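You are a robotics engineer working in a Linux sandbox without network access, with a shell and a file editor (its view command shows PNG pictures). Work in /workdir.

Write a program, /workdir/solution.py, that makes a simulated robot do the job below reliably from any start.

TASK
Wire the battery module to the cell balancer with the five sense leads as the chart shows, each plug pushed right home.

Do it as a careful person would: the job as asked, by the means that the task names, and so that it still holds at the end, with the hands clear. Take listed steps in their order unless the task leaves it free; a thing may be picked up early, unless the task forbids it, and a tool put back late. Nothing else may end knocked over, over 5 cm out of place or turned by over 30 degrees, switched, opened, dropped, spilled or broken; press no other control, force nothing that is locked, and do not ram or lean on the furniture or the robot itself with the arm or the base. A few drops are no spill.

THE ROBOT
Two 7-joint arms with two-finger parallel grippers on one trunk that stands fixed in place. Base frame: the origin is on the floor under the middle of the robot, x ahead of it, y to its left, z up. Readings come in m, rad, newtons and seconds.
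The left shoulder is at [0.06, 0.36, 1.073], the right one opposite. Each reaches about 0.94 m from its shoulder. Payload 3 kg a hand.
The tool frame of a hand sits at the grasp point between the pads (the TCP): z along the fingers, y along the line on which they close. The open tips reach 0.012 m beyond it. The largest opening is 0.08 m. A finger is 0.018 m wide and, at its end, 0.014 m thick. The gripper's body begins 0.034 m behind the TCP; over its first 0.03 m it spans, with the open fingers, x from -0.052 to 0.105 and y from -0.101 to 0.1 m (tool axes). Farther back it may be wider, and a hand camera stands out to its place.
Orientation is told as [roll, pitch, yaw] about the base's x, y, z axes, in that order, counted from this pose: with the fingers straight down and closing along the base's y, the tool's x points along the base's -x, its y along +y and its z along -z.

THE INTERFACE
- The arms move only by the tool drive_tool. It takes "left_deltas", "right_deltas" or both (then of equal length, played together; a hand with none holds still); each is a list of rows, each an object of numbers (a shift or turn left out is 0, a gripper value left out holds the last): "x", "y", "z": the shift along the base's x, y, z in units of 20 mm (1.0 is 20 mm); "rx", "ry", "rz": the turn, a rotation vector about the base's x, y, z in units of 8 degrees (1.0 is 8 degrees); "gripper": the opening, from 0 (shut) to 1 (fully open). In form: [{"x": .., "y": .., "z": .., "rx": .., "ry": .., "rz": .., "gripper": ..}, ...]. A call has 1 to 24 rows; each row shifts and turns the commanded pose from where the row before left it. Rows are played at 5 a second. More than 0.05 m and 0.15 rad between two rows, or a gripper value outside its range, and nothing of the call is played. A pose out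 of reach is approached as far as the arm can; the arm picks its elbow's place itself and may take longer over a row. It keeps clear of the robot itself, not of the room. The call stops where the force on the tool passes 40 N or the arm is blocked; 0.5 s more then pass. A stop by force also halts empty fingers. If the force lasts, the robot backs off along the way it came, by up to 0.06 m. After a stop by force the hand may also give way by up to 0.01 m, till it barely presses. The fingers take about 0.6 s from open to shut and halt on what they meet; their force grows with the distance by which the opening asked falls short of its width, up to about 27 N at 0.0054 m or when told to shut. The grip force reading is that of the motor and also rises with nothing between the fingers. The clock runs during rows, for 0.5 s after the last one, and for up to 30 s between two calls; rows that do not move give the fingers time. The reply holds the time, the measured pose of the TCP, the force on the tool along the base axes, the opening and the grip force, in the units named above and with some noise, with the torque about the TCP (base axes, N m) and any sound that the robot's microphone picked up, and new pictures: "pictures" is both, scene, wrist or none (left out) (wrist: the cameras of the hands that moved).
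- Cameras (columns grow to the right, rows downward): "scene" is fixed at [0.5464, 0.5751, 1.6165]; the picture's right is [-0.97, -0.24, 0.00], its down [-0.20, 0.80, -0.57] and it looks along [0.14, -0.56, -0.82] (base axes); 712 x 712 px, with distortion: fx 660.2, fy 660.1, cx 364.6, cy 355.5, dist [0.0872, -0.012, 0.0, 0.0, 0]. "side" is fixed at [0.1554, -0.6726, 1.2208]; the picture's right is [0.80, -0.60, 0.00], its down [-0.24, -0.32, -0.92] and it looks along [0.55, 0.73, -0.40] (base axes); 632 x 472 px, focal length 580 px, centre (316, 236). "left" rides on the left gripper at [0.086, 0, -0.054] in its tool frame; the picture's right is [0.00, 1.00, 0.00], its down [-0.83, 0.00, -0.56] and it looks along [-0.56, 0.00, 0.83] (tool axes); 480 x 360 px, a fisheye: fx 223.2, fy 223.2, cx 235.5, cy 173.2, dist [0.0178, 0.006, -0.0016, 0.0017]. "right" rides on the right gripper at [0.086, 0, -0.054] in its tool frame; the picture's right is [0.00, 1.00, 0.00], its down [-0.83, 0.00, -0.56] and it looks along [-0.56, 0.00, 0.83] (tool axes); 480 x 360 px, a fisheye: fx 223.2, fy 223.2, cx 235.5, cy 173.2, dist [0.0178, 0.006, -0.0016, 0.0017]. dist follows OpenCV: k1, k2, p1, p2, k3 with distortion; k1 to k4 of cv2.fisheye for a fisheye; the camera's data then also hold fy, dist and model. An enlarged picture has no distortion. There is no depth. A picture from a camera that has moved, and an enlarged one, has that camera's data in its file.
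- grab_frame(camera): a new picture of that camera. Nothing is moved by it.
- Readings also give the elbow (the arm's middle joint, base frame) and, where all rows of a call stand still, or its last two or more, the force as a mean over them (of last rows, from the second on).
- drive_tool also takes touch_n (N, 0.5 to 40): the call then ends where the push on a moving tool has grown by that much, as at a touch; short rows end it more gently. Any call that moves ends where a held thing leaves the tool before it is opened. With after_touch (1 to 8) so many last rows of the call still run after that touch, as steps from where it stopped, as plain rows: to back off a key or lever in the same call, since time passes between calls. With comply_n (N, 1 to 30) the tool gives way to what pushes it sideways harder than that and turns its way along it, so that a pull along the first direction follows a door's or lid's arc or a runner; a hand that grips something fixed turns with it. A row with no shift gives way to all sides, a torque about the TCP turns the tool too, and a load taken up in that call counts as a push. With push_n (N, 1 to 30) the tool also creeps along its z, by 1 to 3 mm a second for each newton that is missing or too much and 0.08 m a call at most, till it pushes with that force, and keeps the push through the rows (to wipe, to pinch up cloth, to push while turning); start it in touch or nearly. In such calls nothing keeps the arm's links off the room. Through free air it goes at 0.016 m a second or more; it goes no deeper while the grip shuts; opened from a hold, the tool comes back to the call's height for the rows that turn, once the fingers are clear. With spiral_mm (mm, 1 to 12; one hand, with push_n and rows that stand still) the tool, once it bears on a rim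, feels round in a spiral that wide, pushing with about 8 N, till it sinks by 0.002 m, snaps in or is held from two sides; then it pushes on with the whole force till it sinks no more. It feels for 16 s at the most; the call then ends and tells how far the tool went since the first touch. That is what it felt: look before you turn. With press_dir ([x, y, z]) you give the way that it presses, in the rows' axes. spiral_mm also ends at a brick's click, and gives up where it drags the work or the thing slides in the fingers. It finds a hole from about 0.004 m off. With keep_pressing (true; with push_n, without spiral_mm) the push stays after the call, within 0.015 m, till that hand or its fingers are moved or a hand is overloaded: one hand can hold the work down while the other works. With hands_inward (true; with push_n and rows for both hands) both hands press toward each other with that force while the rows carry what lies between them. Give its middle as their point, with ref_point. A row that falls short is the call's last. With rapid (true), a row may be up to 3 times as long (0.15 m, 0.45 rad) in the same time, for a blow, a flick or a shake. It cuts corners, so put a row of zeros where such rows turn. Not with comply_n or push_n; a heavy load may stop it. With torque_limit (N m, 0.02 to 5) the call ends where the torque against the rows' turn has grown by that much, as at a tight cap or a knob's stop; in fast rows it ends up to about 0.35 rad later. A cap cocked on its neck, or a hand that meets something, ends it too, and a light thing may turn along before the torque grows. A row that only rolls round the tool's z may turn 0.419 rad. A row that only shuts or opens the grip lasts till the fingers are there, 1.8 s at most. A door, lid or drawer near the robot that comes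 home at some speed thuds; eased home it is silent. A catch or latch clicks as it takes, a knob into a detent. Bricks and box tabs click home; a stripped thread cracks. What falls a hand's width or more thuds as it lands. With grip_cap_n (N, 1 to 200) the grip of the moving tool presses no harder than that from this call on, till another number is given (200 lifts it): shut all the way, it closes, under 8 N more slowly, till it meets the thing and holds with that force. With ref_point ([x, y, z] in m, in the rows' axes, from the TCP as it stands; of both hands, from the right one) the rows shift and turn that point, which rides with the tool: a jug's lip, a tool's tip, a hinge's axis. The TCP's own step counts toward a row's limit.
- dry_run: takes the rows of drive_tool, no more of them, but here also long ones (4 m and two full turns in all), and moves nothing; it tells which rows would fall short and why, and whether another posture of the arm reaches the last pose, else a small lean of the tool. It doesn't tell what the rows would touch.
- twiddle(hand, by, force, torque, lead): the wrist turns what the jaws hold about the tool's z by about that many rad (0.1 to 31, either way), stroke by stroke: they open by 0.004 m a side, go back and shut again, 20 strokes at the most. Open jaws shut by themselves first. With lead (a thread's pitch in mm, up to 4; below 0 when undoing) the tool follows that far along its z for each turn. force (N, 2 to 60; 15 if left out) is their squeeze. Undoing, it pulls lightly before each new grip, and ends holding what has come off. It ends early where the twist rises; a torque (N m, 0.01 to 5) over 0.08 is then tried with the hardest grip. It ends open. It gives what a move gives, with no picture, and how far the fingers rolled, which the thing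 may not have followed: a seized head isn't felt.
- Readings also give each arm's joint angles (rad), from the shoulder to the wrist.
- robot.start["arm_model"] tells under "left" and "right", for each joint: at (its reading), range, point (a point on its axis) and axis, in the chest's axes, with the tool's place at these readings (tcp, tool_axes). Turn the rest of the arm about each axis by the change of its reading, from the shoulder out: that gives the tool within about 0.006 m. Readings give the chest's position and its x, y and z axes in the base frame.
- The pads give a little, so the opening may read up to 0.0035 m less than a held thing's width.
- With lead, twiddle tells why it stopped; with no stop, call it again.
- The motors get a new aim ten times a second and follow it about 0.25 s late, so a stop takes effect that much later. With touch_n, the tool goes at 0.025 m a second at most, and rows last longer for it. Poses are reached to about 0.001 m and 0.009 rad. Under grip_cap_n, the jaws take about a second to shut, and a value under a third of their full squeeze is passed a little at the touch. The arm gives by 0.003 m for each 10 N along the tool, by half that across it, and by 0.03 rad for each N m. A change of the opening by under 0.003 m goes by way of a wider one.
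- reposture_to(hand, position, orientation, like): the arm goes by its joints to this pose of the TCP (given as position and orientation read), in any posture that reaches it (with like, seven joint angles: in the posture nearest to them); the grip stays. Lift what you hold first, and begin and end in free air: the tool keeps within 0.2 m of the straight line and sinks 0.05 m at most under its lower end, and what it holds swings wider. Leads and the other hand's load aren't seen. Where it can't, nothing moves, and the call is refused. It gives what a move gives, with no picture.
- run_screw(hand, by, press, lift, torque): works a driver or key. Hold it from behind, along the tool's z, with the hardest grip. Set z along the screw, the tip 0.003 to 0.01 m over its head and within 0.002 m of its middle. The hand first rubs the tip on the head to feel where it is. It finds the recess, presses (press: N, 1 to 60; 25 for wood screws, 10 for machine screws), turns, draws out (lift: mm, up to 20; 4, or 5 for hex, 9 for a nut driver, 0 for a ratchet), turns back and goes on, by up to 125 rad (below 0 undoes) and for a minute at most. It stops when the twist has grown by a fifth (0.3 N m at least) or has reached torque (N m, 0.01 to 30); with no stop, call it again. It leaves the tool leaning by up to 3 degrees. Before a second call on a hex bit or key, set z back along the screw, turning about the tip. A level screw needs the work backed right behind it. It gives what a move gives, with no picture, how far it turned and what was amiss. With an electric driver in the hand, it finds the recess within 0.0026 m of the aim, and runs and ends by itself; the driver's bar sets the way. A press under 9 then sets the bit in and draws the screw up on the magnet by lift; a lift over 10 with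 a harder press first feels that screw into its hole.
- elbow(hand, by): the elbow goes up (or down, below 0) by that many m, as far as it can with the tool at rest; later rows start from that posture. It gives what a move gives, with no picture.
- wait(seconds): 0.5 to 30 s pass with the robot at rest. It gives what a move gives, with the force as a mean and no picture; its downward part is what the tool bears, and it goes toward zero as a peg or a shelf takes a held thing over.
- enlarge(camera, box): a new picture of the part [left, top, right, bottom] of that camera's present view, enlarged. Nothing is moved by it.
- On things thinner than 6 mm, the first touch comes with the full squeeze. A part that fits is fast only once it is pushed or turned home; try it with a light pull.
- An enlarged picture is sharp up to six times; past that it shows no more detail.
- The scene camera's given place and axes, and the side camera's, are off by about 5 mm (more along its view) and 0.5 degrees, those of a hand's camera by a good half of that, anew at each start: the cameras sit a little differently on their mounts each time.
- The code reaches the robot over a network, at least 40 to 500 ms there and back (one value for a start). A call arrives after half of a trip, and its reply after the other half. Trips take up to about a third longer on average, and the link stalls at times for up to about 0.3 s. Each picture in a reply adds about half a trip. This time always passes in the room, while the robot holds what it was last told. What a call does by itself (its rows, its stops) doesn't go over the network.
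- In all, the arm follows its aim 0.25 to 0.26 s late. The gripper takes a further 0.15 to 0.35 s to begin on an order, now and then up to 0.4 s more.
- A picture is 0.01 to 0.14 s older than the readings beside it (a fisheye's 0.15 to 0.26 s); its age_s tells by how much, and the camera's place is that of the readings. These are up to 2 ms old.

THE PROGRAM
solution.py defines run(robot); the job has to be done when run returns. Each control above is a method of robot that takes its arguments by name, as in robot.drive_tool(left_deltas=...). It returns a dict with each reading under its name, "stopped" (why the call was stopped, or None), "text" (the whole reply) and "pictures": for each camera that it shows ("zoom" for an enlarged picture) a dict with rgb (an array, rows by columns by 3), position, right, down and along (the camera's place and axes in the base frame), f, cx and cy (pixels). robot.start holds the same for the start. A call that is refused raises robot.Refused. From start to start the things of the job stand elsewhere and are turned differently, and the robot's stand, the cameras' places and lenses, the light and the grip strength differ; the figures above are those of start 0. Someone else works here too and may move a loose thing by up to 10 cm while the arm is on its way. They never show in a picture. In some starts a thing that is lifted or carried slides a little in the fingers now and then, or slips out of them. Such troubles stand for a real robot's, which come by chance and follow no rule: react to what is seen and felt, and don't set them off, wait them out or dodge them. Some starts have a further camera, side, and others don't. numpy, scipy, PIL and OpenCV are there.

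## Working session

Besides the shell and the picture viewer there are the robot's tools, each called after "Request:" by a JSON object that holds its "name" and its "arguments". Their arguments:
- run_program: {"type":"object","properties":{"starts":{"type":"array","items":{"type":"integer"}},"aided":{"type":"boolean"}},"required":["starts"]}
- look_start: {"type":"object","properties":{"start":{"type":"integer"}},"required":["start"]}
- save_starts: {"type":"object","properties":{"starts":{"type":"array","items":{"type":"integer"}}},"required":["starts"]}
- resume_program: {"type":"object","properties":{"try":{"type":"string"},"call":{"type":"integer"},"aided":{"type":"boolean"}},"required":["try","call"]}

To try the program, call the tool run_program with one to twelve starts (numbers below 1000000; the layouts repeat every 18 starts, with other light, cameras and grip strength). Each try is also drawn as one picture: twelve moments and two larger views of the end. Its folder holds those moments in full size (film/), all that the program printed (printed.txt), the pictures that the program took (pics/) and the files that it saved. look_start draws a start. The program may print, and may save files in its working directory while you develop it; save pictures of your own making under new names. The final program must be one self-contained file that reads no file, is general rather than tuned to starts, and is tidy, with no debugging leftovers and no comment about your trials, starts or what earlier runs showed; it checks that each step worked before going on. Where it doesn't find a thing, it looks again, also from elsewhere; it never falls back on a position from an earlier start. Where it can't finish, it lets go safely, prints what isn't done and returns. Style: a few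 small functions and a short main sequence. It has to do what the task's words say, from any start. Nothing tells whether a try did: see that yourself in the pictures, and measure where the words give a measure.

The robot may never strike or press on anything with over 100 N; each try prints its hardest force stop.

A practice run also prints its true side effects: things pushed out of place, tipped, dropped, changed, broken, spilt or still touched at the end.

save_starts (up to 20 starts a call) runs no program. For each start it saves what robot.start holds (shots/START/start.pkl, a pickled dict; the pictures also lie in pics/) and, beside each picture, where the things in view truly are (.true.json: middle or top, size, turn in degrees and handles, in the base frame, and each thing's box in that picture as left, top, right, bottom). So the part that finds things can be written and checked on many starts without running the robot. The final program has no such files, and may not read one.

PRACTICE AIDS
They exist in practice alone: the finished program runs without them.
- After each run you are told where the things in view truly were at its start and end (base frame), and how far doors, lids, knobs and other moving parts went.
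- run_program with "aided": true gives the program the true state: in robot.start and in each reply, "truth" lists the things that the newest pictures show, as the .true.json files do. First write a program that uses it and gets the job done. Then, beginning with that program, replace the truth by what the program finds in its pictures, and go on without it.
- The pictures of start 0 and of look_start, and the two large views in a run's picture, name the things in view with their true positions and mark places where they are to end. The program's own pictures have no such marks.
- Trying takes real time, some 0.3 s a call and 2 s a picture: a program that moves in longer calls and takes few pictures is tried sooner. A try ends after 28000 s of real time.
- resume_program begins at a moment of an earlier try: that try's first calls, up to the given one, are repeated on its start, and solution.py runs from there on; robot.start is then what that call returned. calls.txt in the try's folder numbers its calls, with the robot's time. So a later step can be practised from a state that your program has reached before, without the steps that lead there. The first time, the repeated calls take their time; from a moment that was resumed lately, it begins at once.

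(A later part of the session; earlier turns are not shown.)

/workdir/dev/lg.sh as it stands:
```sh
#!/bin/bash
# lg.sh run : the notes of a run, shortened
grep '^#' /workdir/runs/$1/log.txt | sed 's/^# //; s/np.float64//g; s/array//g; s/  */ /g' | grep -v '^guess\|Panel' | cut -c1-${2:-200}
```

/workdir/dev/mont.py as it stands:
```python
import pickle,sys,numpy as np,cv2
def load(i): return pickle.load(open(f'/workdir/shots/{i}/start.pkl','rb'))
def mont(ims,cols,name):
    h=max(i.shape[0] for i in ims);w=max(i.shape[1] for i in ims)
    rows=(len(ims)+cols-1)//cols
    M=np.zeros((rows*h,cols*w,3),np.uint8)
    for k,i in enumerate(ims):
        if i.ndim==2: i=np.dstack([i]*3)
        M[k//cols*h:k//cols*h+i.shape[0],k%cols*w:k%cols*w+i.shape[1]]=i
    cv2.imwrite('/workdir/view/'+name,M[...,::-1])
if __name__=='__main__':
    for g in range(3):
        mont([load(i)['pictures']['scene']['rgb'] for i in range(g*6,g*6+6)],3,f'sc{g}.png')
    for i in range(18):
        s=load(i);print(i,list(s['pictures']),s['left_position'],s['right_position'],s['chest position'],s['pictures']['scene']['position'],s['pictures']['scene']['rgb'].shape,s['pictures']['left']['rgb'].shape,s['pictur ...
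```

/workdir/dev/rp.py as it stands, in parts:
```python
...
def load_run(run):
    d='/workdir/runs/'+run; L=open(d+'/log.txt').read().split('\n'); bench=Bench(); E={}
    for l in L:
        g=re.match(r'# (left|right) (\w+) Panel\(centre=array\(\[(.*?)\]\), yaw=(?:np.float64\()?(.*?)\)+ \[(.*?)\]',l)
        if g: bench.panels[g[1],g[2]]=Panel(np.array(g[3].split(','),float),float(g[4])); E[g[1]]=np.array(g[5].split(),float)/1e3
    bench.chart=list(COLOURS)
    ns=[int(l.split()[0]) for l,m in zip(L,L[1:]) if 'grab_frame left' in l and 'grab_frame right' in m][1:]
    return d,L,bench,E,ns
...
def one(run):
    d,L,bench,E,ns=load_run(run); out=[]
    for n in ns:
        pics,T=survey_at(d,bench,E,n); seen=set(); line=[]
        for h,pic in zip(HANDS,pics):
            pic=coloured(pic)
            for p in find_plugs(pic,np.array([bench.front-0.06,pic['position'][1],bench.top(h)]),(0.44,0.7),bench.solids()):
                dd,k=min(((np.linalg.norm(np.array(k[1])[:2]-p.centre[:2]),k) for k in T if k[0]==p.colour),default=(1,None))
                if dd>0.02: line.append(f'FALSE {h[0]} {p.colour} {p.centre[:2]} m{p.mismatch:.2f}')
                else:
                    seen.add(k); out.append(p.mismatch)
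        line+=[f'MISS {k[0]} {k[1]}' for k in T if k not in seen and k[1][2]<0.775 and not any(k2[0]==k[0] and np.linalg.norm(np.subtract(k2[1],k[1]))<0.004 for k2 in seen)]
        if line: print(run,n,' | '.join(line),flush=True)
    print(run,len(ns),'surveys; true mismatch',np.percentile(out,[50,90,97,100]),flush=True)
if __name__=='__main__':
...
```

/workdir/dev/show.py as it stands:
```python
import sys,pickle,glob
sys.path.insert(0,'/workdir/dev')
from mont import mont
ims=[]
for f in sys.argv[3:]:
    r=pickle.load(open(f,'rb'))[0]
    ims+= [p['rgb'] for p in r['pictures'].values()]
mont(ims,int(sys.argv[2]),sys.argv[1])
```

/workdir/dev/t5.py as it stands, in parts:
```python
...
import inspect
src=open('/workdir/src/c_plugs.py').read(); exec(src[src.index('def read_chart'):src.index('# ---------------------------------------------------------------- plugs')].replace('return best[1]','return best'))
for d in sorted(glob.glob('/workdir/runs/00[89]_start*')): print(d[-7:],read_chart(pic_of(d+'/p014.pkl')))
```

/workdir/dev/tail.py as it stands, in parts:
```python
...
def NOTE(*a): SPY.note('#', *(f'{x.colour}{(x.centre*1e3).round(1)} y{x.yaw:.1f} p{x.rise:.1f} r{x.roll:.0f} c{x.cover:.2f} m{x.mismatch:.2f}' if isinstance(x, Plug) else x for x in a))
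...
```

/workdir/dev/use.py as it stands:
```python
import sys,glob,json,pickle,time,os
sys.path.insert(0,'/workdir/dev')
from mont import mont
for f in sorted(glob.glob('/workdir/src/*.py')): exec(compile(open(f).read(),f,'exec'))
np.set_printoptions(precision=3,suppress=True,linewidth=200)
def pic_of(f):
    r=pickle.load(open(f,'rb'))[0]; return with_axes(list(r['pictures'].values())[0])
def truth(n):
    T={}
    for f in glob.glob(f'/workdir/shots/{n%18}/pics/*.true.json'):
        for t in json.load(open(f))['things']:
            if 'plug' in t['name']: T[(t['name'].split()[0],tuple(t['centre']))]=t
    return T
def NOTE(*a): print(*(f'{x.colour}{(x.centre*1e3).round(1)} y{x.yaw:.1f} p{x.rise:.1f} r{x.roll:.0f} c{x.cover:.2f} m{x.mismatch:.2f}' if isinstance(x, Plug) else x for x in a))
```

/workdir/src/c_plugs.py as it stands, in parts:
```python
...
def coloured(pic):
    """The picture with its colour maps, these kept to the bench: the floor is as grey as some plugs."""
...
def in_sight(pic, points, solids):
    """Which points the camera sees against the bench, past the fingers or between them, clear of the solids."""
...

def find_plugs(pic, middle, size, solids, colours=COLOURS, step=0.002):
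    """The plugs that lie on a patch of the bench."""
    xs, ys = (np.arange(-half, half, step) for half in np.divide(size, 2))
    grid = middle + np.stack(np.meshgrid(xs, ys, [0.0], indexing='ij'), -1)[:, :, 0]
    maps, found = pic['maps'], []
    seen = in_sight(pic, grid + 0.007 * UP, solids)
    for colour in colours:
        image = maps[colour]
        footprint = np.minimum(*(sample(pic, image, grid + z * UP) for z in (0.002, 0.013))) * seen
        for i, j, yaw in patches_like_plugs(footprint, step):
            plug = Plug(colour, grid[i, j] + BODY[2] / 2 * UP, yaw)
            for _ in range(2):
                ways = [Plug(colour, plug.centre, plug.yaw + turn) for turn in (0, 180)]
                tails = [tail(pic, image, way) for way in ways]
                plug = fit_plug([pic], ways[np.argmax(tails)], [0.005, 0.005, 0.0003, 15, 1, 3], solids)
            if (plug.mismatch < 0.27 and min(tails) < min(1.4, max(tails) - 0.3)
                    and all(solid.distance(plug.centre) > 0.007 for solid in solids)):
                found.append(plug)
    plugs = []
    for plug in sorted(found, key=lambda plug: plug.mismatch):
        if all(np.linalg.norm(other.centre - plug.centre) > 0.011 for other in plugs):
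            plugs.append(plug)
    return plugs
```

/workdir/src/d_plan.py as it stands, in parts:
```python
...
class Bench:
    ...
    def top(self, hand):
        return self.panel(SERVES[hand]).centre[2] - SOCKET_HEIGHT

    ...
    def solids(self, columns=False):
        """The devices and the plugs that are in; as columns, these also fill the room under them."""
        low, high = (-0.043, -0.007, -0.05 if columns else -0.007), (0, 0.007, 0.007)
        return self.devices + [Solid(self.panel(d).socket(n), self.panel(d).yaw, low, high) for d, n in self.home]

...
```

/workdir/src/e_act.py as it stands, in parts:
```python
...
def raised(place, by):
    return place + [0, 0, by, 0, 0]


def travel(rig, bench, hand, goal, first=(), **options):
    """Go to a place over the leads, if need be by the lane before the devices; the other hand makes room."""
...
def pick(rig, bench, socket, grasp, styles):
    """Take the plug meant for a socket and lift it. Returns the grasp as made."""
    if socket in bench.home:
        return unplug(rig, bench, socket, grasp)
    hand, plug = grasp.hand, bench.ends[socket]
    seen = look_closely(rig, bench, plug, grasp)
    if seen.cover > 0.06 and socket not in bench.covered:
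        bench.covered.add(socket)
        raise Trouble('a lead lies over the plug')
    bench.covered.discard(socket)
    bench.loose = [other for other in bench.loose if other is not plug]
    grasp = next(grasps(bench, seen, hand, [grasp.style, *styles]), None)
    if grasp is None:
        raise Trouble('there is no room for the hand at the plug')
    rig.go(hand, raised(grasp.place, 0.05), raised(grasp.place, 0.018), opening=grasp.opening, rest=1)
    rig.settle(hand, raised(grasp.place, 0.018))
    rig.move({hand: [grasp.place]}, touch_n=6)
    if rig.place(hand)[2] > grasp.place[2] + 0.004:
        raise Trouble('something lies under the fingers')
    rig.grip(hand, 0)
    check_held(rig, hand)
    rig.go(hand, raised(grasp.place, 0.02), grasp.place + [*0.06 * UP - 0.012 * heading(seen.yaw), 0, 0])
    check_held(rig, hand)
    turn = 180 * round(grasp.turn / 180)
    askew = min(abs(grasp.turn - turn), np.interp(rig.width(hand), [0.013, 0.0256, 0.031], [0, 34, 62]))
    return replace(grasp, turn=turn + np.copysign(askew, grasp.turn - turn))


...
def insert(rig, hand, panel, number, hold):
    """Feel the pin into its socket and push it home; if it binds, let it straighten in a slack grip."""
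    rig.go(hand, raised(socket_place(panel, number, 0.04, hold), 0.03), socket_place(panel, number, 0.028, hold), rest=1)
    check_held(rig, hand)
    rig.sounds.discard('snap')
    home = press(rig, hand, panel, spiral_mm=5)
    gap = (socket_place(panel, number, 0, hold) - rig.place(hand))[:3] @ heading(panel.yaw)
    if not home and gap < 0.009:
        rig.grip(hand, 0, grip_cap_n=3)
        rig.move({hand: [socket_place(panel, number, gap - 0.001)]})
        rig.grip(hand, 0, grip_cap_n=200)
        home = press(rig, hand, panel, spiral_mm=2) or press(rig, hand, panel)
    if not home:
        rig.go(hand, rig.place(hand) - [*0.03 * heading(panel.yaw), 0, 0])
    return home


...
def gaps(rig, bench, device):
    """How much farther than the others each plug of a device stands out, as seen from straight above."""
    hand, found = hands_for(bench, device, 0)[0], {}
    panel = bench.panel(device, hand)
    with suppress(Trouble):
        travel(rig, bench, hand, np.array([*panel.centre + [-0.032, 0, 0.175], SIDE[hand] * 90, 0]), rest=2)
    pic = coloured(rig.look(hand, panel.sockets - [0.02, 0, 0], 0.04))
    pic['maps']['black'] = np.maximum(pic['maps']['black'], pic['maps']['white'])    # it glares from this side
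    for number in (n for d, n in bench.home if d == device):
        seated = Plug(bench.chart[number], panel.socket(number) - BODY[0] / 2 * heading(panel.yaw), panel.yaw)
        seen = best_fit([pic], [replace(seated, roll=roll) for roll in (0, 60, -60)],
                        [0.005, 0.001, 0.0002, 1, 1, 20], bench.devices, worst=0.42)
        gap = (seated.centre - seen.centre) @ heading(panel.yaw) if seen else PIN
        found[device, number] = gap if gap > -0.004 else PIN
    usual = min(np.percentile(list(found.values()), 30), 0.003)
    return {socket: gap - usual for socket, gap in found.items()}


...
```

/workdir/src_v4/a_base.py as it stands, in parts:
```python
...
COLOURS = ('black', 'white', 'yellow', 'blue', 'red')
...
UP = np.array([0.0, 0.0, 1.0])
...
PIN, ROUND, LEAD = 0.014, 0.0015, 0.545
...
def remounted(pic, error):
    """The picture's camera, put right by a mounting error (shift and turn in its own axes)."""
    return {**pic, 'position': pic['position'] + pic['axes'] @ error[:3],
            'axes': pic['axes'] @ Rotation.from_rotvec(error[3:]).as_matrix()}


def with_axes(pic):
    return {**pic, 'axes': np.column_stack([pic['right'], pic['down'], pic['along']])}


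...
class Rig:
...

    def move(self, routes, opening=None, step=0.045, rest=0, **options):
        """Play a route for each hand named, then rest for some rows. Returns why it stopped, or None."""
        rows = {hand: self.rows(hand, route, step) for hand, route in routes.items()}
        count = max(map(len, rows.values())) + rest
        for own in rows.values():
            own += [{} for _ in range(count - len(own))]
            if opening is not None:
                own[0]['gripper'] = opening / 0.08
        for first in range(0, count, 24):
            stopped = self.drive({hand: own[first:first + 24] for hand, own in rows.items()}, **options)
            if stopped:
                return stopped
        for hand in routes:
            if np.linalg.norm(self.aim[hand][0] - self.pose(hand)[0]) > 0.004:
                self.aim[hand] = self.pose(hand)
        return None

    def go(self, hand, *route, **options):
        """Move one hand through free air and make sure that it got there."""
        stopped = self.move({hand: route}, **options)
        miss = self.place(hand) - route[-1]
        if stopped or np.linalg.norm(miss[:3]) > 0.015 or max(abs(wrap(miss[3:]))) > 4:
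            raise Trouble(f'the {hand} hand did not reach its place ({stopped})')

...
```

```bash
cd /workdir && dev/lg.sh 021_start257 230 | grep 'ends\|STEP\|TROUBLE\|haul' | head -42 | cut -c1-210
```

```text
ends m0(20,187,89)-15 b0(30,-53,-89)Xh m1(109,196,88)0 b1(116,-42,-85)0 m2(32,186,89)ch b2(47,-50,-86)Xh m3(159,79,94)0 b3(124,-158,-86)0 m4(91,70,100)ch b4(-7,-159,-77)0
STEP ('module', 4) shift left (15, -42, 0.004)
ends m0(20,187,87)0 b0(29,-52,-88)Xh m1(109,196,88)0 b1(116,-42,-85)0 m2(32,186,89)ch b2(48,-51,-80)ch m3(159,79,94)0 b3(124,-158,-86)0 m4(179,40,92)0 b4(-4,-144,-77)0
STEP ('balancer', 2) shift right (62, 18, -0.004)
ends m0(21,187,88)0 b0(29,-52,-91)Xh m1(109,196,88)0 b1(117,-42,-85)0 m2(34,142,88)ch b2(186,-39,-86)0 m3(159,79,94)0 b3(124,-158,-85)0 m4(179,41,92)0 b4(-4,-144,-77)0
STEP ('module', 2) shift left (15, -42, 0.004)
ends m0(22,184,80)0 b0(30,-54,-90)Xh m1(109,196,89)0 b1(117,-42,-85)0 m2(122,179,80)0 b2(186,-48,-95)0 m3(159,80,95)0 b3(124,-158,-85)0 m4(179,41,92)0 b4(-4,-144,-77)0
STEP ('module', 0) haul left (0, 18.0, -0.005)
haul [([ 0.5516, 0.0626, 1.2058, 70. , 0. ]), ([ 0.5516, 0.2126, 1.2058, 70. , 0. ])] [0.6702 0.0273 0.7471]
ends m0(172,253,97)0 b0(123,38,-71)0/0.03 m1(108,197,88)0 b1(116,-42,-85)0 m2(122,179,80)0 b2(186,-48,-95)0 m3(159,79,94)0 b3(124,-158,-86)0 m4(173,45,96)0 b4(-4,-145,-78)0
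STEP ('module', 4) plug_in left (0, 18.0, -0.005)
ends m0(172,253,97)0 b0(126,40,-64)c/0.03 m1(109,197,88)0 b1(116,-41,-85)0 m2(122,181,80)0 b2(185,-48,-97)0 m3(159,79,94)0 b3(124,-158,-86)0 b4(0,-122,-66)ch
STEP ('balancer', 4) shift right (0, 0, 0.004)
ends m0(172,250,97)0 b0(125,39,-60)0 m1(108,197,88)0 b1(117,-42,-86)0 m2(122,181,81)0 b2(186,-49,-96)0 m3(159,79,94)0 b3(124,-158,-86)0 b4(191,-78,-137)28
STEP ('module', 3) plug_in left (0, 18.0, -0.005)
ends m0(172,251,99)0 b0(126,39,-61)0 m1(108,197,88)0 b1(117,-42,-86)0 m2(122,181,80)0 b2(186,-49,-96)0 b3(124,-156,-86)0 b4(191,-79,-139)28
STEP ('module', 2) plug_in left (0, 18.0, -0.005)
ends m0(172,253,96)0 b0(125,39,-64)0/0.06 m1(108,197,87)0 b1(117,-42,-85)0 b2(196,-47,-103)0 b3(124,-155,-86)0 b4(191,-79,-139)28
STEP ('module', 0) plug_in left (0, 18.0, -0.005)
ends b0(125,39,-64)0/0.06 m1(108,198,88)0 b1(116,-42,-85)0 b2(196,-47,-103)0 b3(124,-156,-86)0 b4(191,-79,-139)28
STEP ('module', 1) plug_in left (0, 18.0, -0.005)
ends b0(123,41,-19)0/0.07 b1(117,-42,-85)0 b2(196,-47,-104)0 b3(124,-156,-86)0 b4(191,-79,-140)28
STEP ('balancer', 2) plug_in right (0, 18.0, -0.005)
ends b0(5,151,-104)Xh b1(117,-42,-86)15 b3(124,-156,-85)0 b4(191,-79,-141)28
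STEP ('balancer', 1) plug_in right (15, 18.0, -0.005)
ends b0(81,26,-2)0 b3(124,-153,-86)0 b4(191,-81,-142)28
STEP ('balancer', 0) plug_in right (0, 18.0, -0.005)
ends b3(124,-153,-86)0 b4(191,-81,-141)28
STEP ('balancer', 3) plug_in right (0, 18.0, -0.005)
ends
STEP ('module', 4) haul left (0, 18.0, -0.005)
haul [([ 0.4303, -0.0738, 1.2058, 70. , 0. ]), ([ 0.4303, -0.0088, 1.2058, 70. , 0. ])] [ 0.5493 -0.1938 0.747 ]
ends m4(146,198,105)0 b4(129,151,-64)0/0.03
STEP ('balancer', 4) plug_in right (0, 18.0, -0.005)
TROUBLE a lead lies over the plug
ends m4(146,198,105)0 b4(128,151,-64)15/0.03
STEP ('module', 4) plug_in left (0, 18.0, -0.005)
ends b4(128,151,-63)15/0.04
STEP ('balancer', 4) plug_in right (15, 18.0, -0.005)
TROUBLE the right hand did not reach its place (stopped in row 7 (right hand): the force on the tool passed its limit at 60 N (the readings are from after the stop); the commanded pose is now the measured one)
TROUBLE the right hand did not reach its place (stopped in row 3 (right hand): the force on the tool passed its limit at 55 N (the readings are from after the stop); the commanded pose is now the measured one)
ends b4(175,120,171)-15
```

```bash
cd /workdir && grep -n 'grab_frame' runs/021_start257/log.txt | awk '{print $1,$3}' | tail -32 | tr '\n' ' '; python3 dev/show.py a.png 3 runs/021_start257/p{294,312,316,320,351,385}.pkl
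```

```text
257:206 left 258:207 right 261:210 left 262:211 right 286:229 left 287:230 right 290:233 left 291:234 right 294:237 left 295:238 right 318:255 left 319:256 right 342:273 left 343:274 right 368:293 left 369:294 right 392:311 left 393:312 right 396:315 left 397:316 right 400:319 left 401:320 right 432:338 left 433:339 right 446:347 left 447:348 right 475:370 left 476:371 right 495:384 left 496:385 right 576:432 left 577:433 right Traceback (most recent call last):
  File "/workdir/dev/show.py", line 6, in <module>
    r=pickle.load(open(f,'rb'))[0]
                  ~~~~^^^^^^^^
FileNotFoundError: [Errno 2] No such file or directory: 'runs/021_start257/p351.pkl'
```

View /workdir/view/a.png

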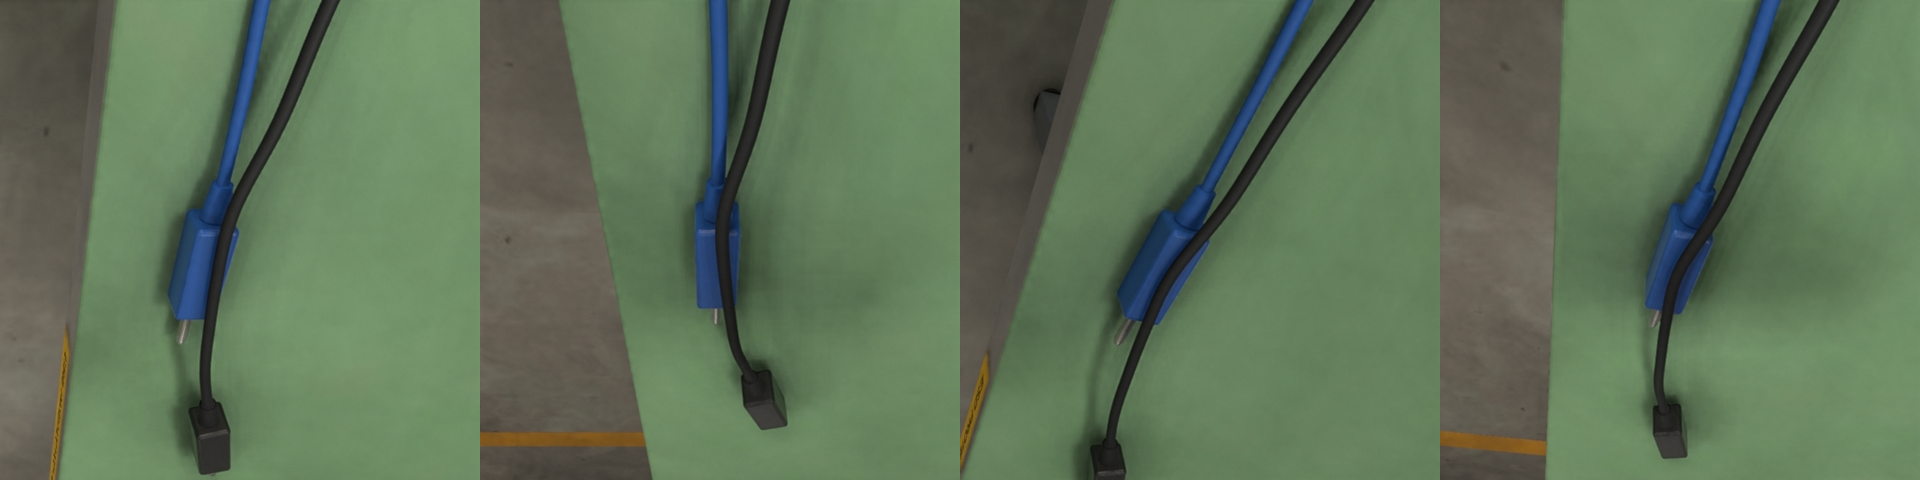

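```bash
cd /workdir && python3 dev/show.py a.png 3 runs/021_start257/p{294,312,316,320,348,385}.pkl
```

```text
(no output)
```

View /workdir/view/a.png

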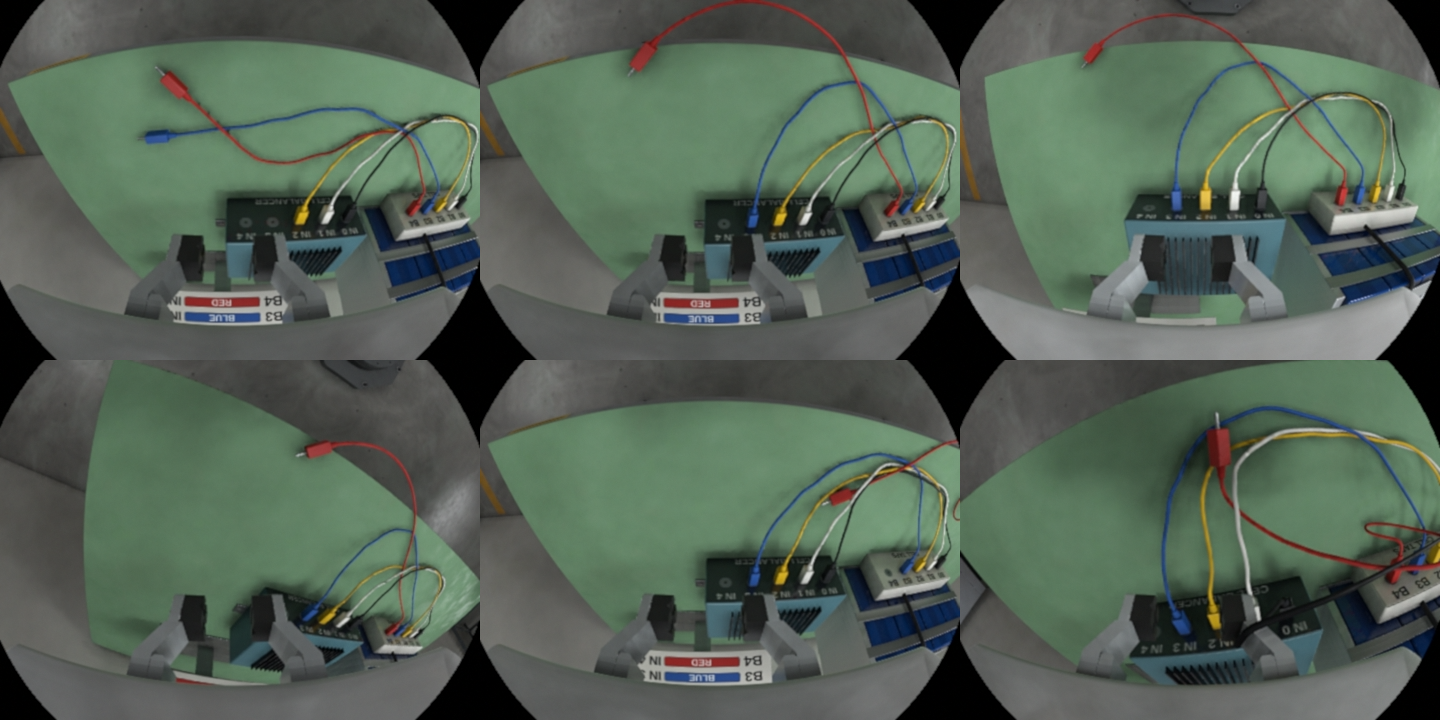

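```bash
cd /workdir && python3 - <<'E'
def sub(p,old,new):
    s=open(p).read(); assert s.count(old)==1,(p,old); open(p,'w').write(s.replace(old,new))
sub('src/c_plugs.py',"""    maps, found = pic['maps'], []
    seen = in_sight(pic, grid + 0.007 * UP, solids)
    for colour in colours:
        image = maps[colour]
""","""    seen, found = in_sight(pic, grid + 0.007 * UP, solids), []
    for colour in COLOURS:
        image = np.maximum(pic['maps'][colour], 0.6 * (1 - pic['bench']))    # a lead may run on beyond the bench
""")
sub('src/c_plugs.py',"def find_plugs(pic, middle, size, solids, colours=COLOURS, step=0.002):","def find_plugs(pic, middle, size, solids, step=0.002):")
sub('src/a_base.py',"opening=None, step=0.045,","opening=None, step=0.03,")
sub('src/e_act.py',"""        found[device, number] = gap if gap > -0.004 else PIN
""","""        found[device, number] = gap + 0.0005 * (seated.colour == 'black') if gap > -0.004 else PIN
""")
E
cd dev; cat > t48.py <<'E'
from rp import *
run=sys.argv[1]; d,L,bench,E,ns=load_run(run)
for n in sys.argv[2:]:
    r=pickle.load(open(f'{d}/p{int(n):03d}.pkl','rb'))[0]; h=list(r['pictures'])[0]
    pic=coloured(remounted(with_axes(r['pictures'][h]),E[h]))
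    NOTE(n,*find_plugs(pic,np.array([bench.front-0.06,pic['position'][1],bench.top(h)]),(0.44,0.7),bench.solids()))
E
python3 t48.py 021_start257 294 312 316 320;  R="017_start100 017_start101 017_start103 017_start105 017_start91 017_start95 017_start93 017_start97"; timeout 560 python3 rp.py $R > /tmp/rp_new2.txt; for f in new new2; do echo $f $(grep -o FALSE /tmp/rp_$f.txt | wc -l) $(grep -o MISS /tmp/rp_$f.txt | wc -l); done; grep -o 'FALSE [a-z ]*\[[^]]*\] m....' /tmp/rp_new2.txt | sort -k4 | awk '{print}' | head -50
```

```text
294 blue[ 647.5 -267.4  747. ] y-86.0 p-0.1 r2 c0.00 m0.11 red[ 580.3 -234.7  747. ] y-141.5 p0.2 r0 c0.00 m0.12
312 red[ 544.7 -239.3  747. ] y-43.1 p0.0 r6 c0.00 m0.13
316 red[ 545.4 -239.9  747. ] y-46.0 p-0.1 r2 c0.00 m0.14
320 red[ 544.4 -240.   747. ] y-43.0 p0.0 r-2 c0.00 m0.13
new 29 49
new2 28 51
FALSE r yellow [ 0.706 -0.006] m0.27
FALSE r yellow [0.596 0.077] m0.26
FALSE r white [0.606 0.214] m0.27
FALSE l yellow [0.61  0.205] m0.24
FALSE l white [0.61  0.237] m0.26
FALSE l yellow [0.614 0.133] m0.21
FALSE r yellow [0.639 0.301] m0.25
FALSE r white [0.647 0.263] m0.23
FALSE l yellow [0.647 0.302] m0.23
FALSE r yellow [0.649 0.308] m0.26
FALSE r yellow [0.649 0.394] m0.24
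FALSE r yellow [0.649 0.396] m0.22
FALSE l yellow [0.65  0.331] m0.23
FALSE l yellow [0.65  0.334] m0.21
FALSE r white [0.651 0.299] m0.21
FALSE r yellow [0.651 0.314] m0.25
FALSE r yellow [0.651 0.323] m0.25
FALSE r yellow [0.651 0.324] m0.24
FALSE r yellow [0.651 0.344] m0.26
FALSE r yellow [0.651 0.345] m0.25
FALSE r yellow [0.651 0.345] m0.26
FALSE r yellow [0.651 0.345] m0.26
FALSE r yellow [0.652 0.31 ] m0.24
FALSE l yellow [0.655 0.046] m0.24
FALSE r white [0.66  0.281] m0.24
FALSE l white [0.66  0.408] m0.26
FALSE l black [0.765 0.343] m0.26
FALSE l black [0.766 0.346] m0.26
```

```bash
cd /workdir/dev && sed -i "s/m{p.mismatch:.2f}')\$/m{p.mismatch:.2f} c{p.cover:.2f}')/; s/out.append(p.mismatch)/out.append((p.mismatch,p.cover))/; s/np.percentile(out,\[50,90,97,100\])/np.percentile(out,[50,90,97,100],axis=0).T/" rp.py && timeout 570 python3 rp.py 017_start91 017_start100 017_start95 > /tmp/rp3.txt; grep -o 'FALSE [a-z ]*\[[^]]*\] m.... c....' /tmp/rp3.txt | awk '{print $3,$(NF-1),$NF}' | tr '\n' ';'; grep -A1 surveys /tmp/rp3.txt
```

```text
yellow m0.23 c0.18;yellow m0.24 c0.39;yellow m0.21 c0.30;yellow m0.25 c0.37;yellow m0.21 c0.33;white m0.24 c0.00;yellow m0.27 c0.12;white m0.23 c0.00;yellow m0.24 c0.18;yellow m0.23 c0.22;yellow m0.26 c0.16;white m0.21 c0.00;yellow m0.26 c0.26;yellow m0.25 c0.23;yellow m0.26 c0.12;yellow m0.26 c0.12;yellow m0.25 c0.12;white m0.26 c0.02;yellow m0.24 c0.12;yellow m0.24 c0.25;yellow m0.26 c0.12;yellow m0.22 c0.01;white m0.27 c0.06;yellow m0.24 c0.01;white m0.26 c0.08;yellow m0.25 c0.11;017_start100 28 surveys; true mismatch [[0.146 0.183 0.214 0.245]
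 [0.    0.007 0.023 0.07 ]]
--
017_start95 21 surveys; true mismatch [[0.136 0.191 0.201 0.219]
 [0.    0.051 0.29  0.319]]
--
017_start91 49 surveys; true mismatch [[0.154 0.226 0.251 0.266]
 [0.    0.293 0.447 0.495]]
```

```bash
cd /workdir && cat > dev/t49.py <<'E'
import re,glob,sys
tot=0
for f in sorted(glob.glob('runs/01[3-9]*/log.txt')+glob.glob('runs/02*/log.txt')):
    last={}; step=''; 
    for l in open(f):
        if l.startswith('# STEP'): step=l.split()[4]
        g=re.match(r'(\d+) (\S+) drive (\w) (\d+) \[(.*?)\].* w (\S+) ',l)
        if not g: continue
        n,t,h,rows,pos,w=int(g[1]),float(g[2]),g[3],int(g[4]),g[5],float(g[6])
        if h in last and 0.009<last[h][0]<0.016:
            tot+=t-last[h][2]
            if w<0.007: print(f[5:-8],n,step,h,rows,last[h][1],'->',pos,last[h][0],w,'heard' in l and l[l.index('heard'):][:20])
        last[h]=w,pos,t
print(tot)
E
python3 dev/t49.py; grep -h -o 'heard: [a-z ,]*' runs/*/log.txt | sed 's/ stop.*//' | sort | uniq -c
```

```text
013_start71 237 plug_in r 5 0.6647, 0.1255, 0.8245 -> 0.6344, 0.0732, 0.8402 0.0111 0.0028 False
015_start87 156 plug_in l 2 0.7286, 0.1926, 0.8215 -> 0.772, 0.1948, 0.8379 0.0105 0.0002 False
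017_start112 381 plug_in r 12 0.59, 0.154, 0.8146 -> 0.6312, 0.0569, 0.8418 0.0107 0.0019 False
021_start215 288 plug_in l 2 0.6244, 0.3052, 0.7591 -> 0.6228, 0.2953, 0.8169 0.0118 0.0048 False
021_start257 380 plug_in r 9 0.6371, 0.0101, 0.8182 -> 0.6411, -0.0662, 0.8351 0.0113 0.0027 False
13803.80000000006
     18 heard: pop
    663 heard: snap
      2 heard: thud
```

```bash
cd /workdir && grep -B3 'heard: thud' runs/*/log.txt | sed 's/ q \[[^]]*\]//' | cut -c1-200; for r in 217 203 210 215 216; do echo == $r; dev/lg.sh 021_start$r 150 | grep -B3 'TROUBLE' | grep -v '^--'; done
```

```text
runs/010_start52/log.txt-286 grab_frame right None
runs/010_start52/log.txt-# ends m0(137,-32,93)0 m1(155,134,79)0 b1(148,-64,-80)0 m3(135,131,71)0
runs/010_start52/log.txt-# STEP ('module', 0) plug_in left (0, 18.0, -0.005) ()
runs/010_start52/log.txt:287 571.6 drive l 15 [0.6359, 0.2188, 0.8278] [-0.3, -17.8, 93.5] F [-0.3, -0.8, 0.4] w 0.0221 heard: thud stops so far: 2, the hardest at 40 N
--
runs/019_start91/log.txt-617 1383.0 drive r 1 [0.7525, 0.0751, 0.801] [-0.4, -21.3, -0.2] F [-0.5, 1.2, 0.2] w 0.024 stops so far: 1, the hardest at 53 N
runs/019_start91/log.txt-618 1384.2 drive r 2 [0.7542, 0.0754, 0.8486] [0.1, -21.2, -0.4] F [-0.1, 0.6, -1.5] w 0.024 stops so far: 1, the hardest at 53 N
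runs/019_start91/log.txt-619 1386.2 drive l 6 [0.592, 0.4742, 0.9282] [0.1, -9.9, -0.1] F [0.4, -0.9, 0.2] w 0.0221 stops so far: 1, the hardest at 53 N
runs/019_start91/log.txt:620 1388.5 drive r 7 [0.5943, -0.0223, 0.9323] [0.0, -10.1, -0.1] F [0.6, 0.9, -0.6] w 0.024 heard: thud stops so far: 1, the hardest at 53 N
== 217
ends m0(5,111,79)ch b0(119,-118,-102)0 m1(180,171,90)0 b1(180,-52,-114)0 m2(125,39,98)0 b2(-2,-165,-86)ch m3(161,155,85)0 b3(207,-68,-90)0 b4(96,-205,
STEP ('module', 0) shift left (180, 27, 0.004)
fit black[770.8 564.9 746.7] y77.7 p-1.7 r0 c0.01 m0.13
TROUBLE the left hand did not reach its place (stopped in row 16 (left hand): the force on the tool passed its limit at 40 N (the readings are from af
ends m0(156,185,96)0 b0(135,-49,-95)0/0.04 m1(180,171,90)0 b1(180,-56,-111)0 b3(205,-79,-82)0 m4(125,30,80)0/0.03
STEP ('module', 4) plug_in left (0, 18.0, -0.005)
fit red[648.3 326.9 747.8] y80.8 p-0.3 r-0 c0.12 m0.13
TROUBLE a lead lies over the plug
== 203
ends m0(19,187,88)0 b0(28,-52,-87)Xh m1(108,197,87)0 b1(116,-42,-86)0 m2(31,187,89)ch b2(48,-51,-80)ch m3(158,80,94)0 b3(124,-158,-85)0 m4(181,41,92)0
STEP ('balancer', 2) shift right (62, 18, -0.004)
fit yellow[ 722.8 -124.8 744.9] y-80.2 p-1.7 r-5 c0.00 m0.10
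TROUBLE the plug is not in the fingers as it should be
ends b1(158,37,-99)15/0.04
STEP ('balancer', 1) plug_in right (15, 18.0, -0.005)
fit white[612.8 1.3 745.3] y-99.5 p0.6 r-1 c0.03 m0.14
TROUBLE the right hand did not reach its place (stopped in row 2 (right hand): the force on the tool passed its limit at 42 N (the readings are from a
== 210
ends m0(130,111,89)0 b0(135,-130,-92)0 m1(190,53,89)0 b1(201,-187,-90)0 m2(156,252,97)0 b2(123,14,-78)0 m3(211,31,82)0 b3(189,-199,-105)0 b4(150,-103,
STEP ('module', 2) plug_in left (0, 18.0, -0.005)
fit None
TROUBLE the plug is no longer where it was
ends m0(130,110,89)0 m1(198,54,88)0 m2(156,252,97)15 b2(120,14,-85)ch
STEP ('balancer', 2) shift left (52, 18, -0.004)
fit yellow[652.1 40.9 747.8] y-86.7 p-0.6 r2 c0.12 m0.13
TROUBLE a lead lies over the plug
== 215
ends m0(138,80,91)0 b0(118,-161,-85)-28 m1(185,168,89)0 b1(207,-72,-91)0 m2(170,119,111)0 b2(184,-105,-93)0 m3(125,-15,78)0 m4(126,82,74)0/0.09 b4(4,-
STEP ('module', 3) plug_in left (0, 18.0, -0.005)
fit blue[643.8 324.3 749.7] y78.3 p-4.8 r14 c0.00 m0.10
TROUBLE the plug is not in the fingers as it should be
ends m3(116,5,75)-15 m4(144,11,80)0
STEP ('module', 4) plug_in left (0, 18.0, -0.005)
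fit red[625.8 310.3 750.1] y78.4 p-2.2 r-69 c0.01 m0.11
TROUBLE the plug is not in the fingers as it should be
== 216
depth [-40.6818 0.4681 1.0371 -0.5211 -1.993 ] False
held seen [ 0. 1.7 -0.3] -9.1 true []
depth [-40.9647 -1.2313 0.4693 -0.5621 -1.1907] False
TROUBLE the plug did not go home
```

```bash
cd /workdir && s() { sed 's/ q \[[^]]*\]//; s/stopped in row/STOP/; s/the commanded pose.*//; s/the force on the tool//' | cut -c1-${1:-190}; }; grep -B9 -A3 'TROUBLE the left hand did not' runs/021_start217/log.txt | s; echo; grep -B26 -A8 'TROUBLE the plug did not go' runs/021_start216/log.txt | s 200; echo; grep -B9 'no longer' runs/021_start210/log.txt | s
```

```text
# ends m0(5,111,79)ch b0(119,-118,-102)0 m1(180,171,90)0 b1(180,-52,-114)0 m2(125,39,98)0 b2(-2,-165,-86)ch m3(161,155,85)0 b3(207,-68,-90)0 b4(96,-205,-96)0
# STEP ('module', 0) shift left (180, 27, 0.004)
68 138.8 drive l 13 [0.7111, 0.5812, 0.8697] [0.0, -18.2, -101.2] F [-0.5, 0.4, -0.2] w 0.0218
69 enlarge left [235, 36, 377, 179]
70 142.7 drive l 11 [0.7682, 0.5664, 0.8409] [-0.1, -26.5, -101.1] F [0.2, 1.1, 0.5] w 0.0218
71 enlarge left [141, 19, 326, 203]
# fit black[770.8 564.9 746.7] y77.7 p-1.7 r0 c0.01 m0.13
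# guess black[767.8 566.7 748.5] y79.0 p0.5 r-2 c0.00 m0.16
72 148.1 drive l 24 [0.7737, 0.575, 0.8229] [-0.1, 3.0, 9.8] F [-0.1, -0.1, -0.5] w 0.0218 stops so far: 1, the hardest at 40 N STOP 16 (left hand):  passed its limit at 40 N (the readings a
# TROUBLE the left hand did not reach its place (STOP 16 (left hand):  passed its limit at 40 N (the readings are from after the stop); 
73 149.4 drive l 1 [0.7735, 0.575, 0.8227] [-0.1, 3.0, 9.8] F [0.1, -0.2, -0.6] w 0.0333 stops so far: 1, the hardest at 40 N
74 150.8 drive l 2 [0.7728, 0.5746, 0.8714] [-0.1, 3.0, 9.8] F [0.4, -0.4, -0.6] w 0.0333 stops so far: 1, the hardest at 40 N
75 153.4 drive l 8 [0.5903, 0.4746, 0.931] [0.0, -9.7, 0.3] F [-0.9, 0.5, -0.5] w 0.0333 stops so far: 1, the hardest at 40 N

176 enlarge right [145, 41, 315, 211]
# fit black[ 580.1 -162.2  746.5] y-82.2 p3.6 r-4 c0.00 m0.20
# guess black[ 578.6 -163.8  746.7] y-81.9 p0.1 r-4 c0.01 m0.17
177 311.9 drive r 3 [0.5783, -0.1591, 0.7778] [0.0, -21.7, -82.3] F [0.1, 0.3, 0.8] w 0.022
178 312.9 drive r 2 [0.5793, -0.1565, 0.7762] [0.1, -21.7, -82.3] F [-0.2, 0.8, -0.1] w 0.022
179 314.2 drive r 1 [0.5806, -0.1543, 0.7586] [0.1, -21.7, -82.3] F [-0.4, -0.5, -0.1] w 0.022
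180 315.5 drive r 1 [0.5805, -0.1544, 0.7585] [0.1, -21.7, -82.3] F [0.7, -0.2, 0.2] w 0.0108
181 316.5 drive r 2 [0.579, -0.1427, 0.8192] [0.0, -21.7, -82.3] F [0.2, 0.2, 0.4] w 0.0108
182 319.7 drive r 13 [0.6335, -0.0414, 0.8391] [0.3, 12.1, 0.1] F [0.2, -0.1, -0.3] w 0.0108
183 enlarge right [144, 160, 306, 322]
# held seen [0.  1.5 1.3] -8.1 true []
184 322.0 drive r 7 [0.7232, -0.0445, 0.7998] [0.1, -25.9, 0.1] F [0.4, -0.2, 0.3] w 0.0108
185 326.3 drive r 2 [0.7413, -0.045, 0.8019] [-0.9, -24.0, 0.0] F [-1.0, 0.1, -1.0] w 0.0108 the right tool went since the first touch: [0.0057, 0.0003, 0.0015] STOP 2 (right hand): it sank and bears 
186 327.3 drive r 1 [0.7114, -0.0447, 0.8003] [0.1, -24.0, -0.4] F [0.2, 0.1, -0.2] w 0.0108
# depth [-40.6818   0.4681   1.0371  -0.5211  -1.993 ] False
187 329.4 drive r 7 [0.6342, -0.0433, 0.8395] [0.1, 12.0, 0.2] F [1.0, 0.2, 0.3] w 0.0108
188 enlarge right [144, 160, 306, 322]
# held seen [ 0.   1.7 -0.3] -9.1 true []
189 331.6 drive r 7 [0.7244, -0.045, 0.8018] [0.1, -25.8, -0.1] F [0.4, -0.1, 0.2] w 0.0108
190 335.6 drive r 2 [0.7411, -0.0447, 0.8013] [-0.4, -24.6, -0.3] F [-1.5, -0.9, 1.1] w 0.0108 the right tool went since the first touch: [0.0051, 0.0003, 0.0009] STOP 2 (right hand): it sank and bear
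191 336.4 drive r 1 [0.7109, -0.0466, 0.8018] [0.3, -24.8, -0.5] F [-0.7, -0.3, -0.9] w 0.0108
# depth [-40.9647  -1.2313   0.4693  -0.5621  -1.1907] False
192 340.9 drive r 15 [0.6114, -0.194, 0.7766] [0.0, -18.1, -94.9] F [0.9, -0.2, -0.4] w 0.0108
193 342.5 drive r 1 [0.6117, -0.1942, 0.7619] [0.0, -18.1, -94.9] F [0.1, 0.2, -0.7] w 0.0108 STOP 1 (right hand):  changed by as much as was asked; 
194 343.7 drive r 1 [0.6118, -0.1944, 0.7619] [0.0, -18.1, -94.9] F [-0.3, -0.1, 0.0] w 0.022
195 344.8 drive r 2 [0.6104, -0.1957, 0.8134] [0.0, -18.0, -94.9] F [0.1, -0.3, -0.2] w 0.022
# TROUBLE the plug did not go home
196 346.0 drive r 1 [0.6105, -0.1953, 0.8135] [0.0, -18.0, -94.9] F [0.0, -0.2, -0.2] w 0.0327
197 347.0 drive r 2 [0.6106, -0.1956, 0.8653] [0.0, -18.0, -94.9] F [0.6, -0.1, -0.5] w 0.0327
198 350.5 drive r 14 [0.5926, -0.2226, 0.9323] [-0.2, -10.1, 0.0] F [0.3, -0.6, -0.6] w 0.0327
199 grab_frame left None
200 grab_frame right None
# ends m0(118,69,89)0 b0(165,-160,-75)15 m1(211,39,92)0 b1(197,-203,-89)0 b4(127,-83,-88)0
# STEP ('balancer', 4) plug_in right (0, 18.0, -0.005)
201 357.2 drive r 14 [0.5852, -0.2824, 0.8705] [0.0, -9.7, -88.3] F [-0.2, 0.8, -1.3] w 0.0219

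81 grab_frame right None
# ends m0(130,111,89)0 b0(135,-130,-92)0 m1(190,53,89)0 b1(201,-187,-90)0 m2(156,252,97)0 b2(123,14,-78)0 m3(211,31,82)0 b3(189,-199,-105)0 b4(150,-103,-89)0
# STEP ('module', 2) plug_in left (0, 18.0, -0.005)
82 138.8 drive l 15 [0.559, 0.5655, 0.8706] [0.0, -9.6, 97.3] F [0.3, -0.6, 0.5] w 0.022
83 enlarge left [103, 61, 238, 196]
84 141.1 drive l 6 [0.6178, 0.573, 0.8402] [-0.1, -17.7, 97.5] F [-0.4, 0.2, -0.1] w 0.022
85 enlarge left [154, 49, 324, 219]
# fit None
# guess yellow[616.4 577.6 748. ] y97.2 p-0.2 r-1 c0.00 m0.12
# TROUBLE the plug is no longer where it was
```

```bash
cd /workdir && python3 dev/show.py a.png 4 runs/021_start216/p{174,176,183,188}.pkl runs/021_start210/p{080,083,085}.pkl runs/021_start216/p200.pkl
```

```text
(no output)
```

View /workdir/view/a.png

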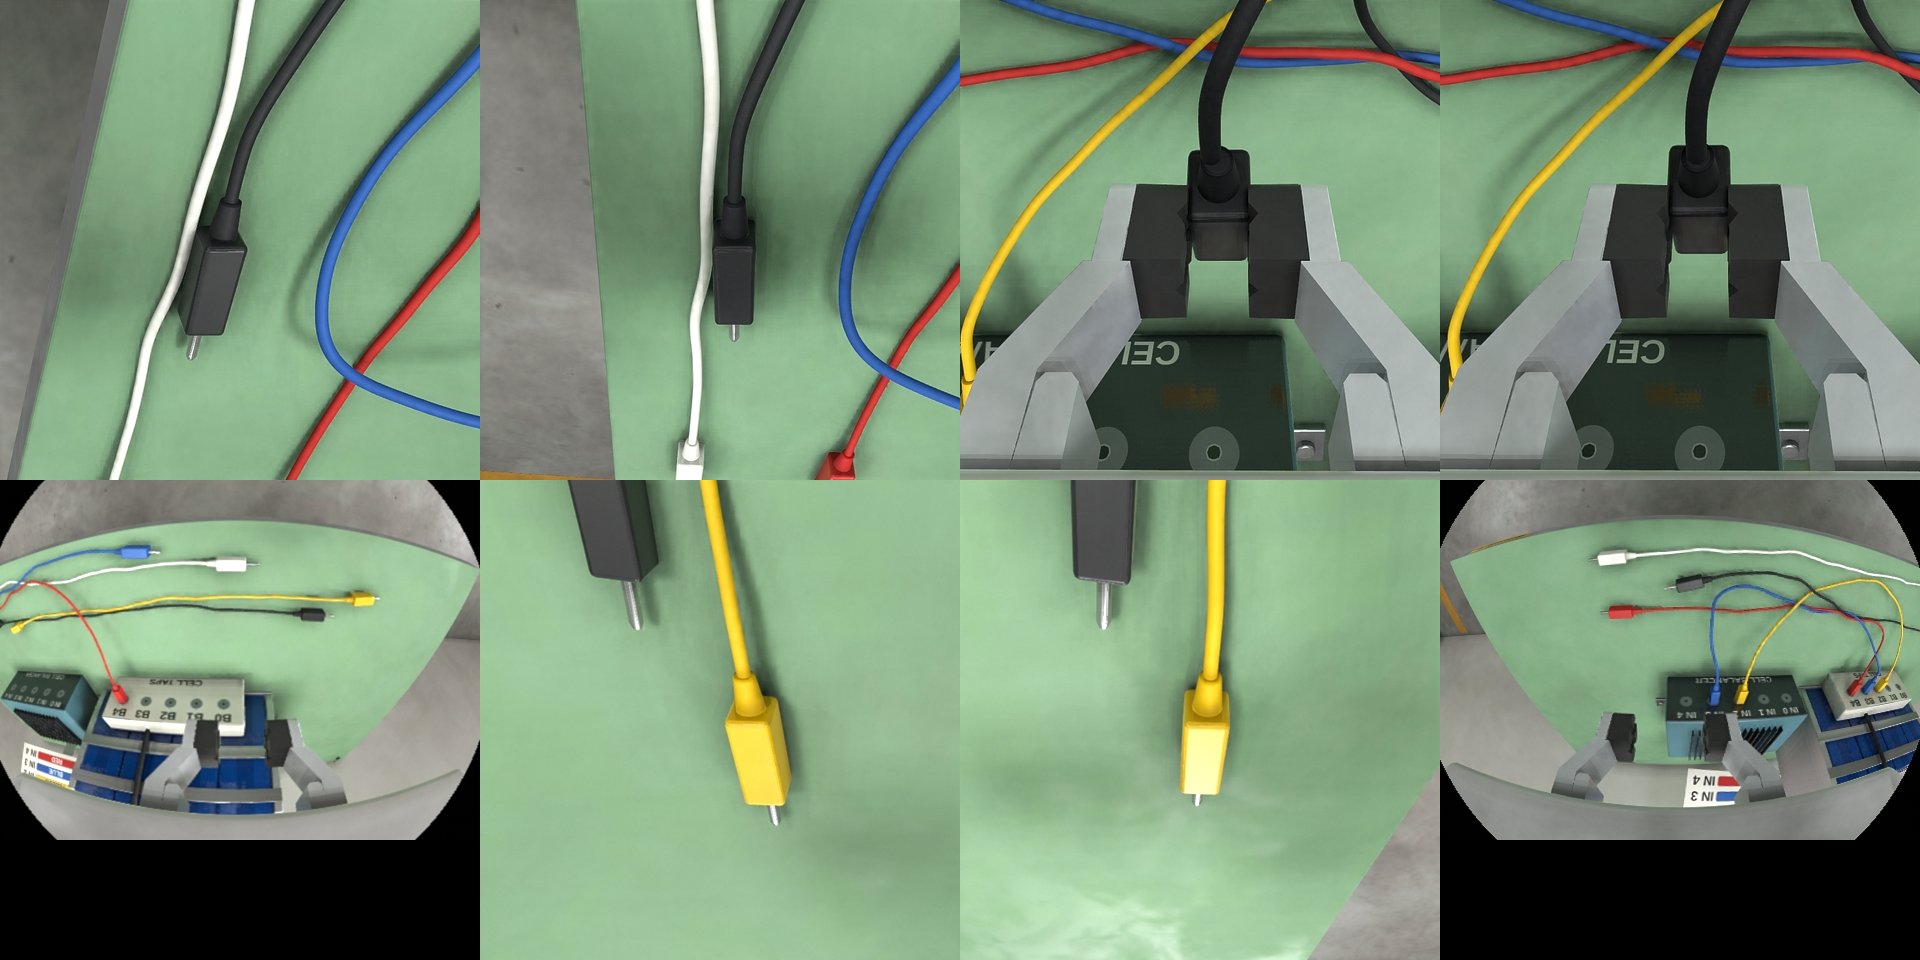

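```bash
cd /workdir && python3 - <<'E'
def sub(p,old,new):
    s=open(p).read(); assert s.count(old)==1,(p,old); open(p,'w').write(s.replace(old,new))
sub('src/e_act.py',"    rig.go(hand, raised(grasp.place, 0.05), raised(grasp.place, 0.018), opening=grasp.opening, rest=1)\n","    travel(rig, bench, hand, raised(grasp.place, 0.018), opening=grasp.opening, rest=1)\n")
sub('src/e_act.py',"if not home and gap < 0.009:","if not home and gap < 0.0125:")
E
grep -n "first" src/e_act.py; sed -n 8,22p src/e_act.py
```

```text
7:def travel(rig, bench, hand, goal, first=(), **options):
10:    start, end = np.array(first[-1] if first else rig.place(hand)), np.array(goal)
18:    rig.go(hand, *first, *route, goal, **options)
278:    """Leads with a plug between the devices or near them go first, before other leads come to lie over it;
298:    """What to do now, as (action, socket, grasp), or None. Plugs near the devices are freed first. Then
    """Go to a place over the leads, if need be by the lane before the devices; the other hand makes room."""
    lane, height = bench.front - 0.13, bench.top(hand) + 0.1
    start, end = np.array(first[-1] if first else rig.place(hand)), np.array(goal)
    start[2], end[2] = max(start[2], height), max(end[2], height)
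    route = [start, end]
    if min(clearance(at, OPENING, bench.solids()) for at in np.linspace(start, end, 12)[1:-1]) < 0.012:
        route[1:1] = [np.r_[min(at[0], lane), at[1:]] for at in route]
    aside = rig.place(OTHER[hand])
    if SIDE[hand] * (goal[1] - aside[1]) < 0.3:
        rig.go(OTHER[hand], [min(aside[0], lane - 0.05), goal[1] - SIDE[hand] * 0.36, *aside[2:]])
    rig.go(hand, *first, *route, goal, **options)


def lookout(bench, hand, view=LOOKOUTS[0]):
    back, out, up, yaw, tilt = view
```

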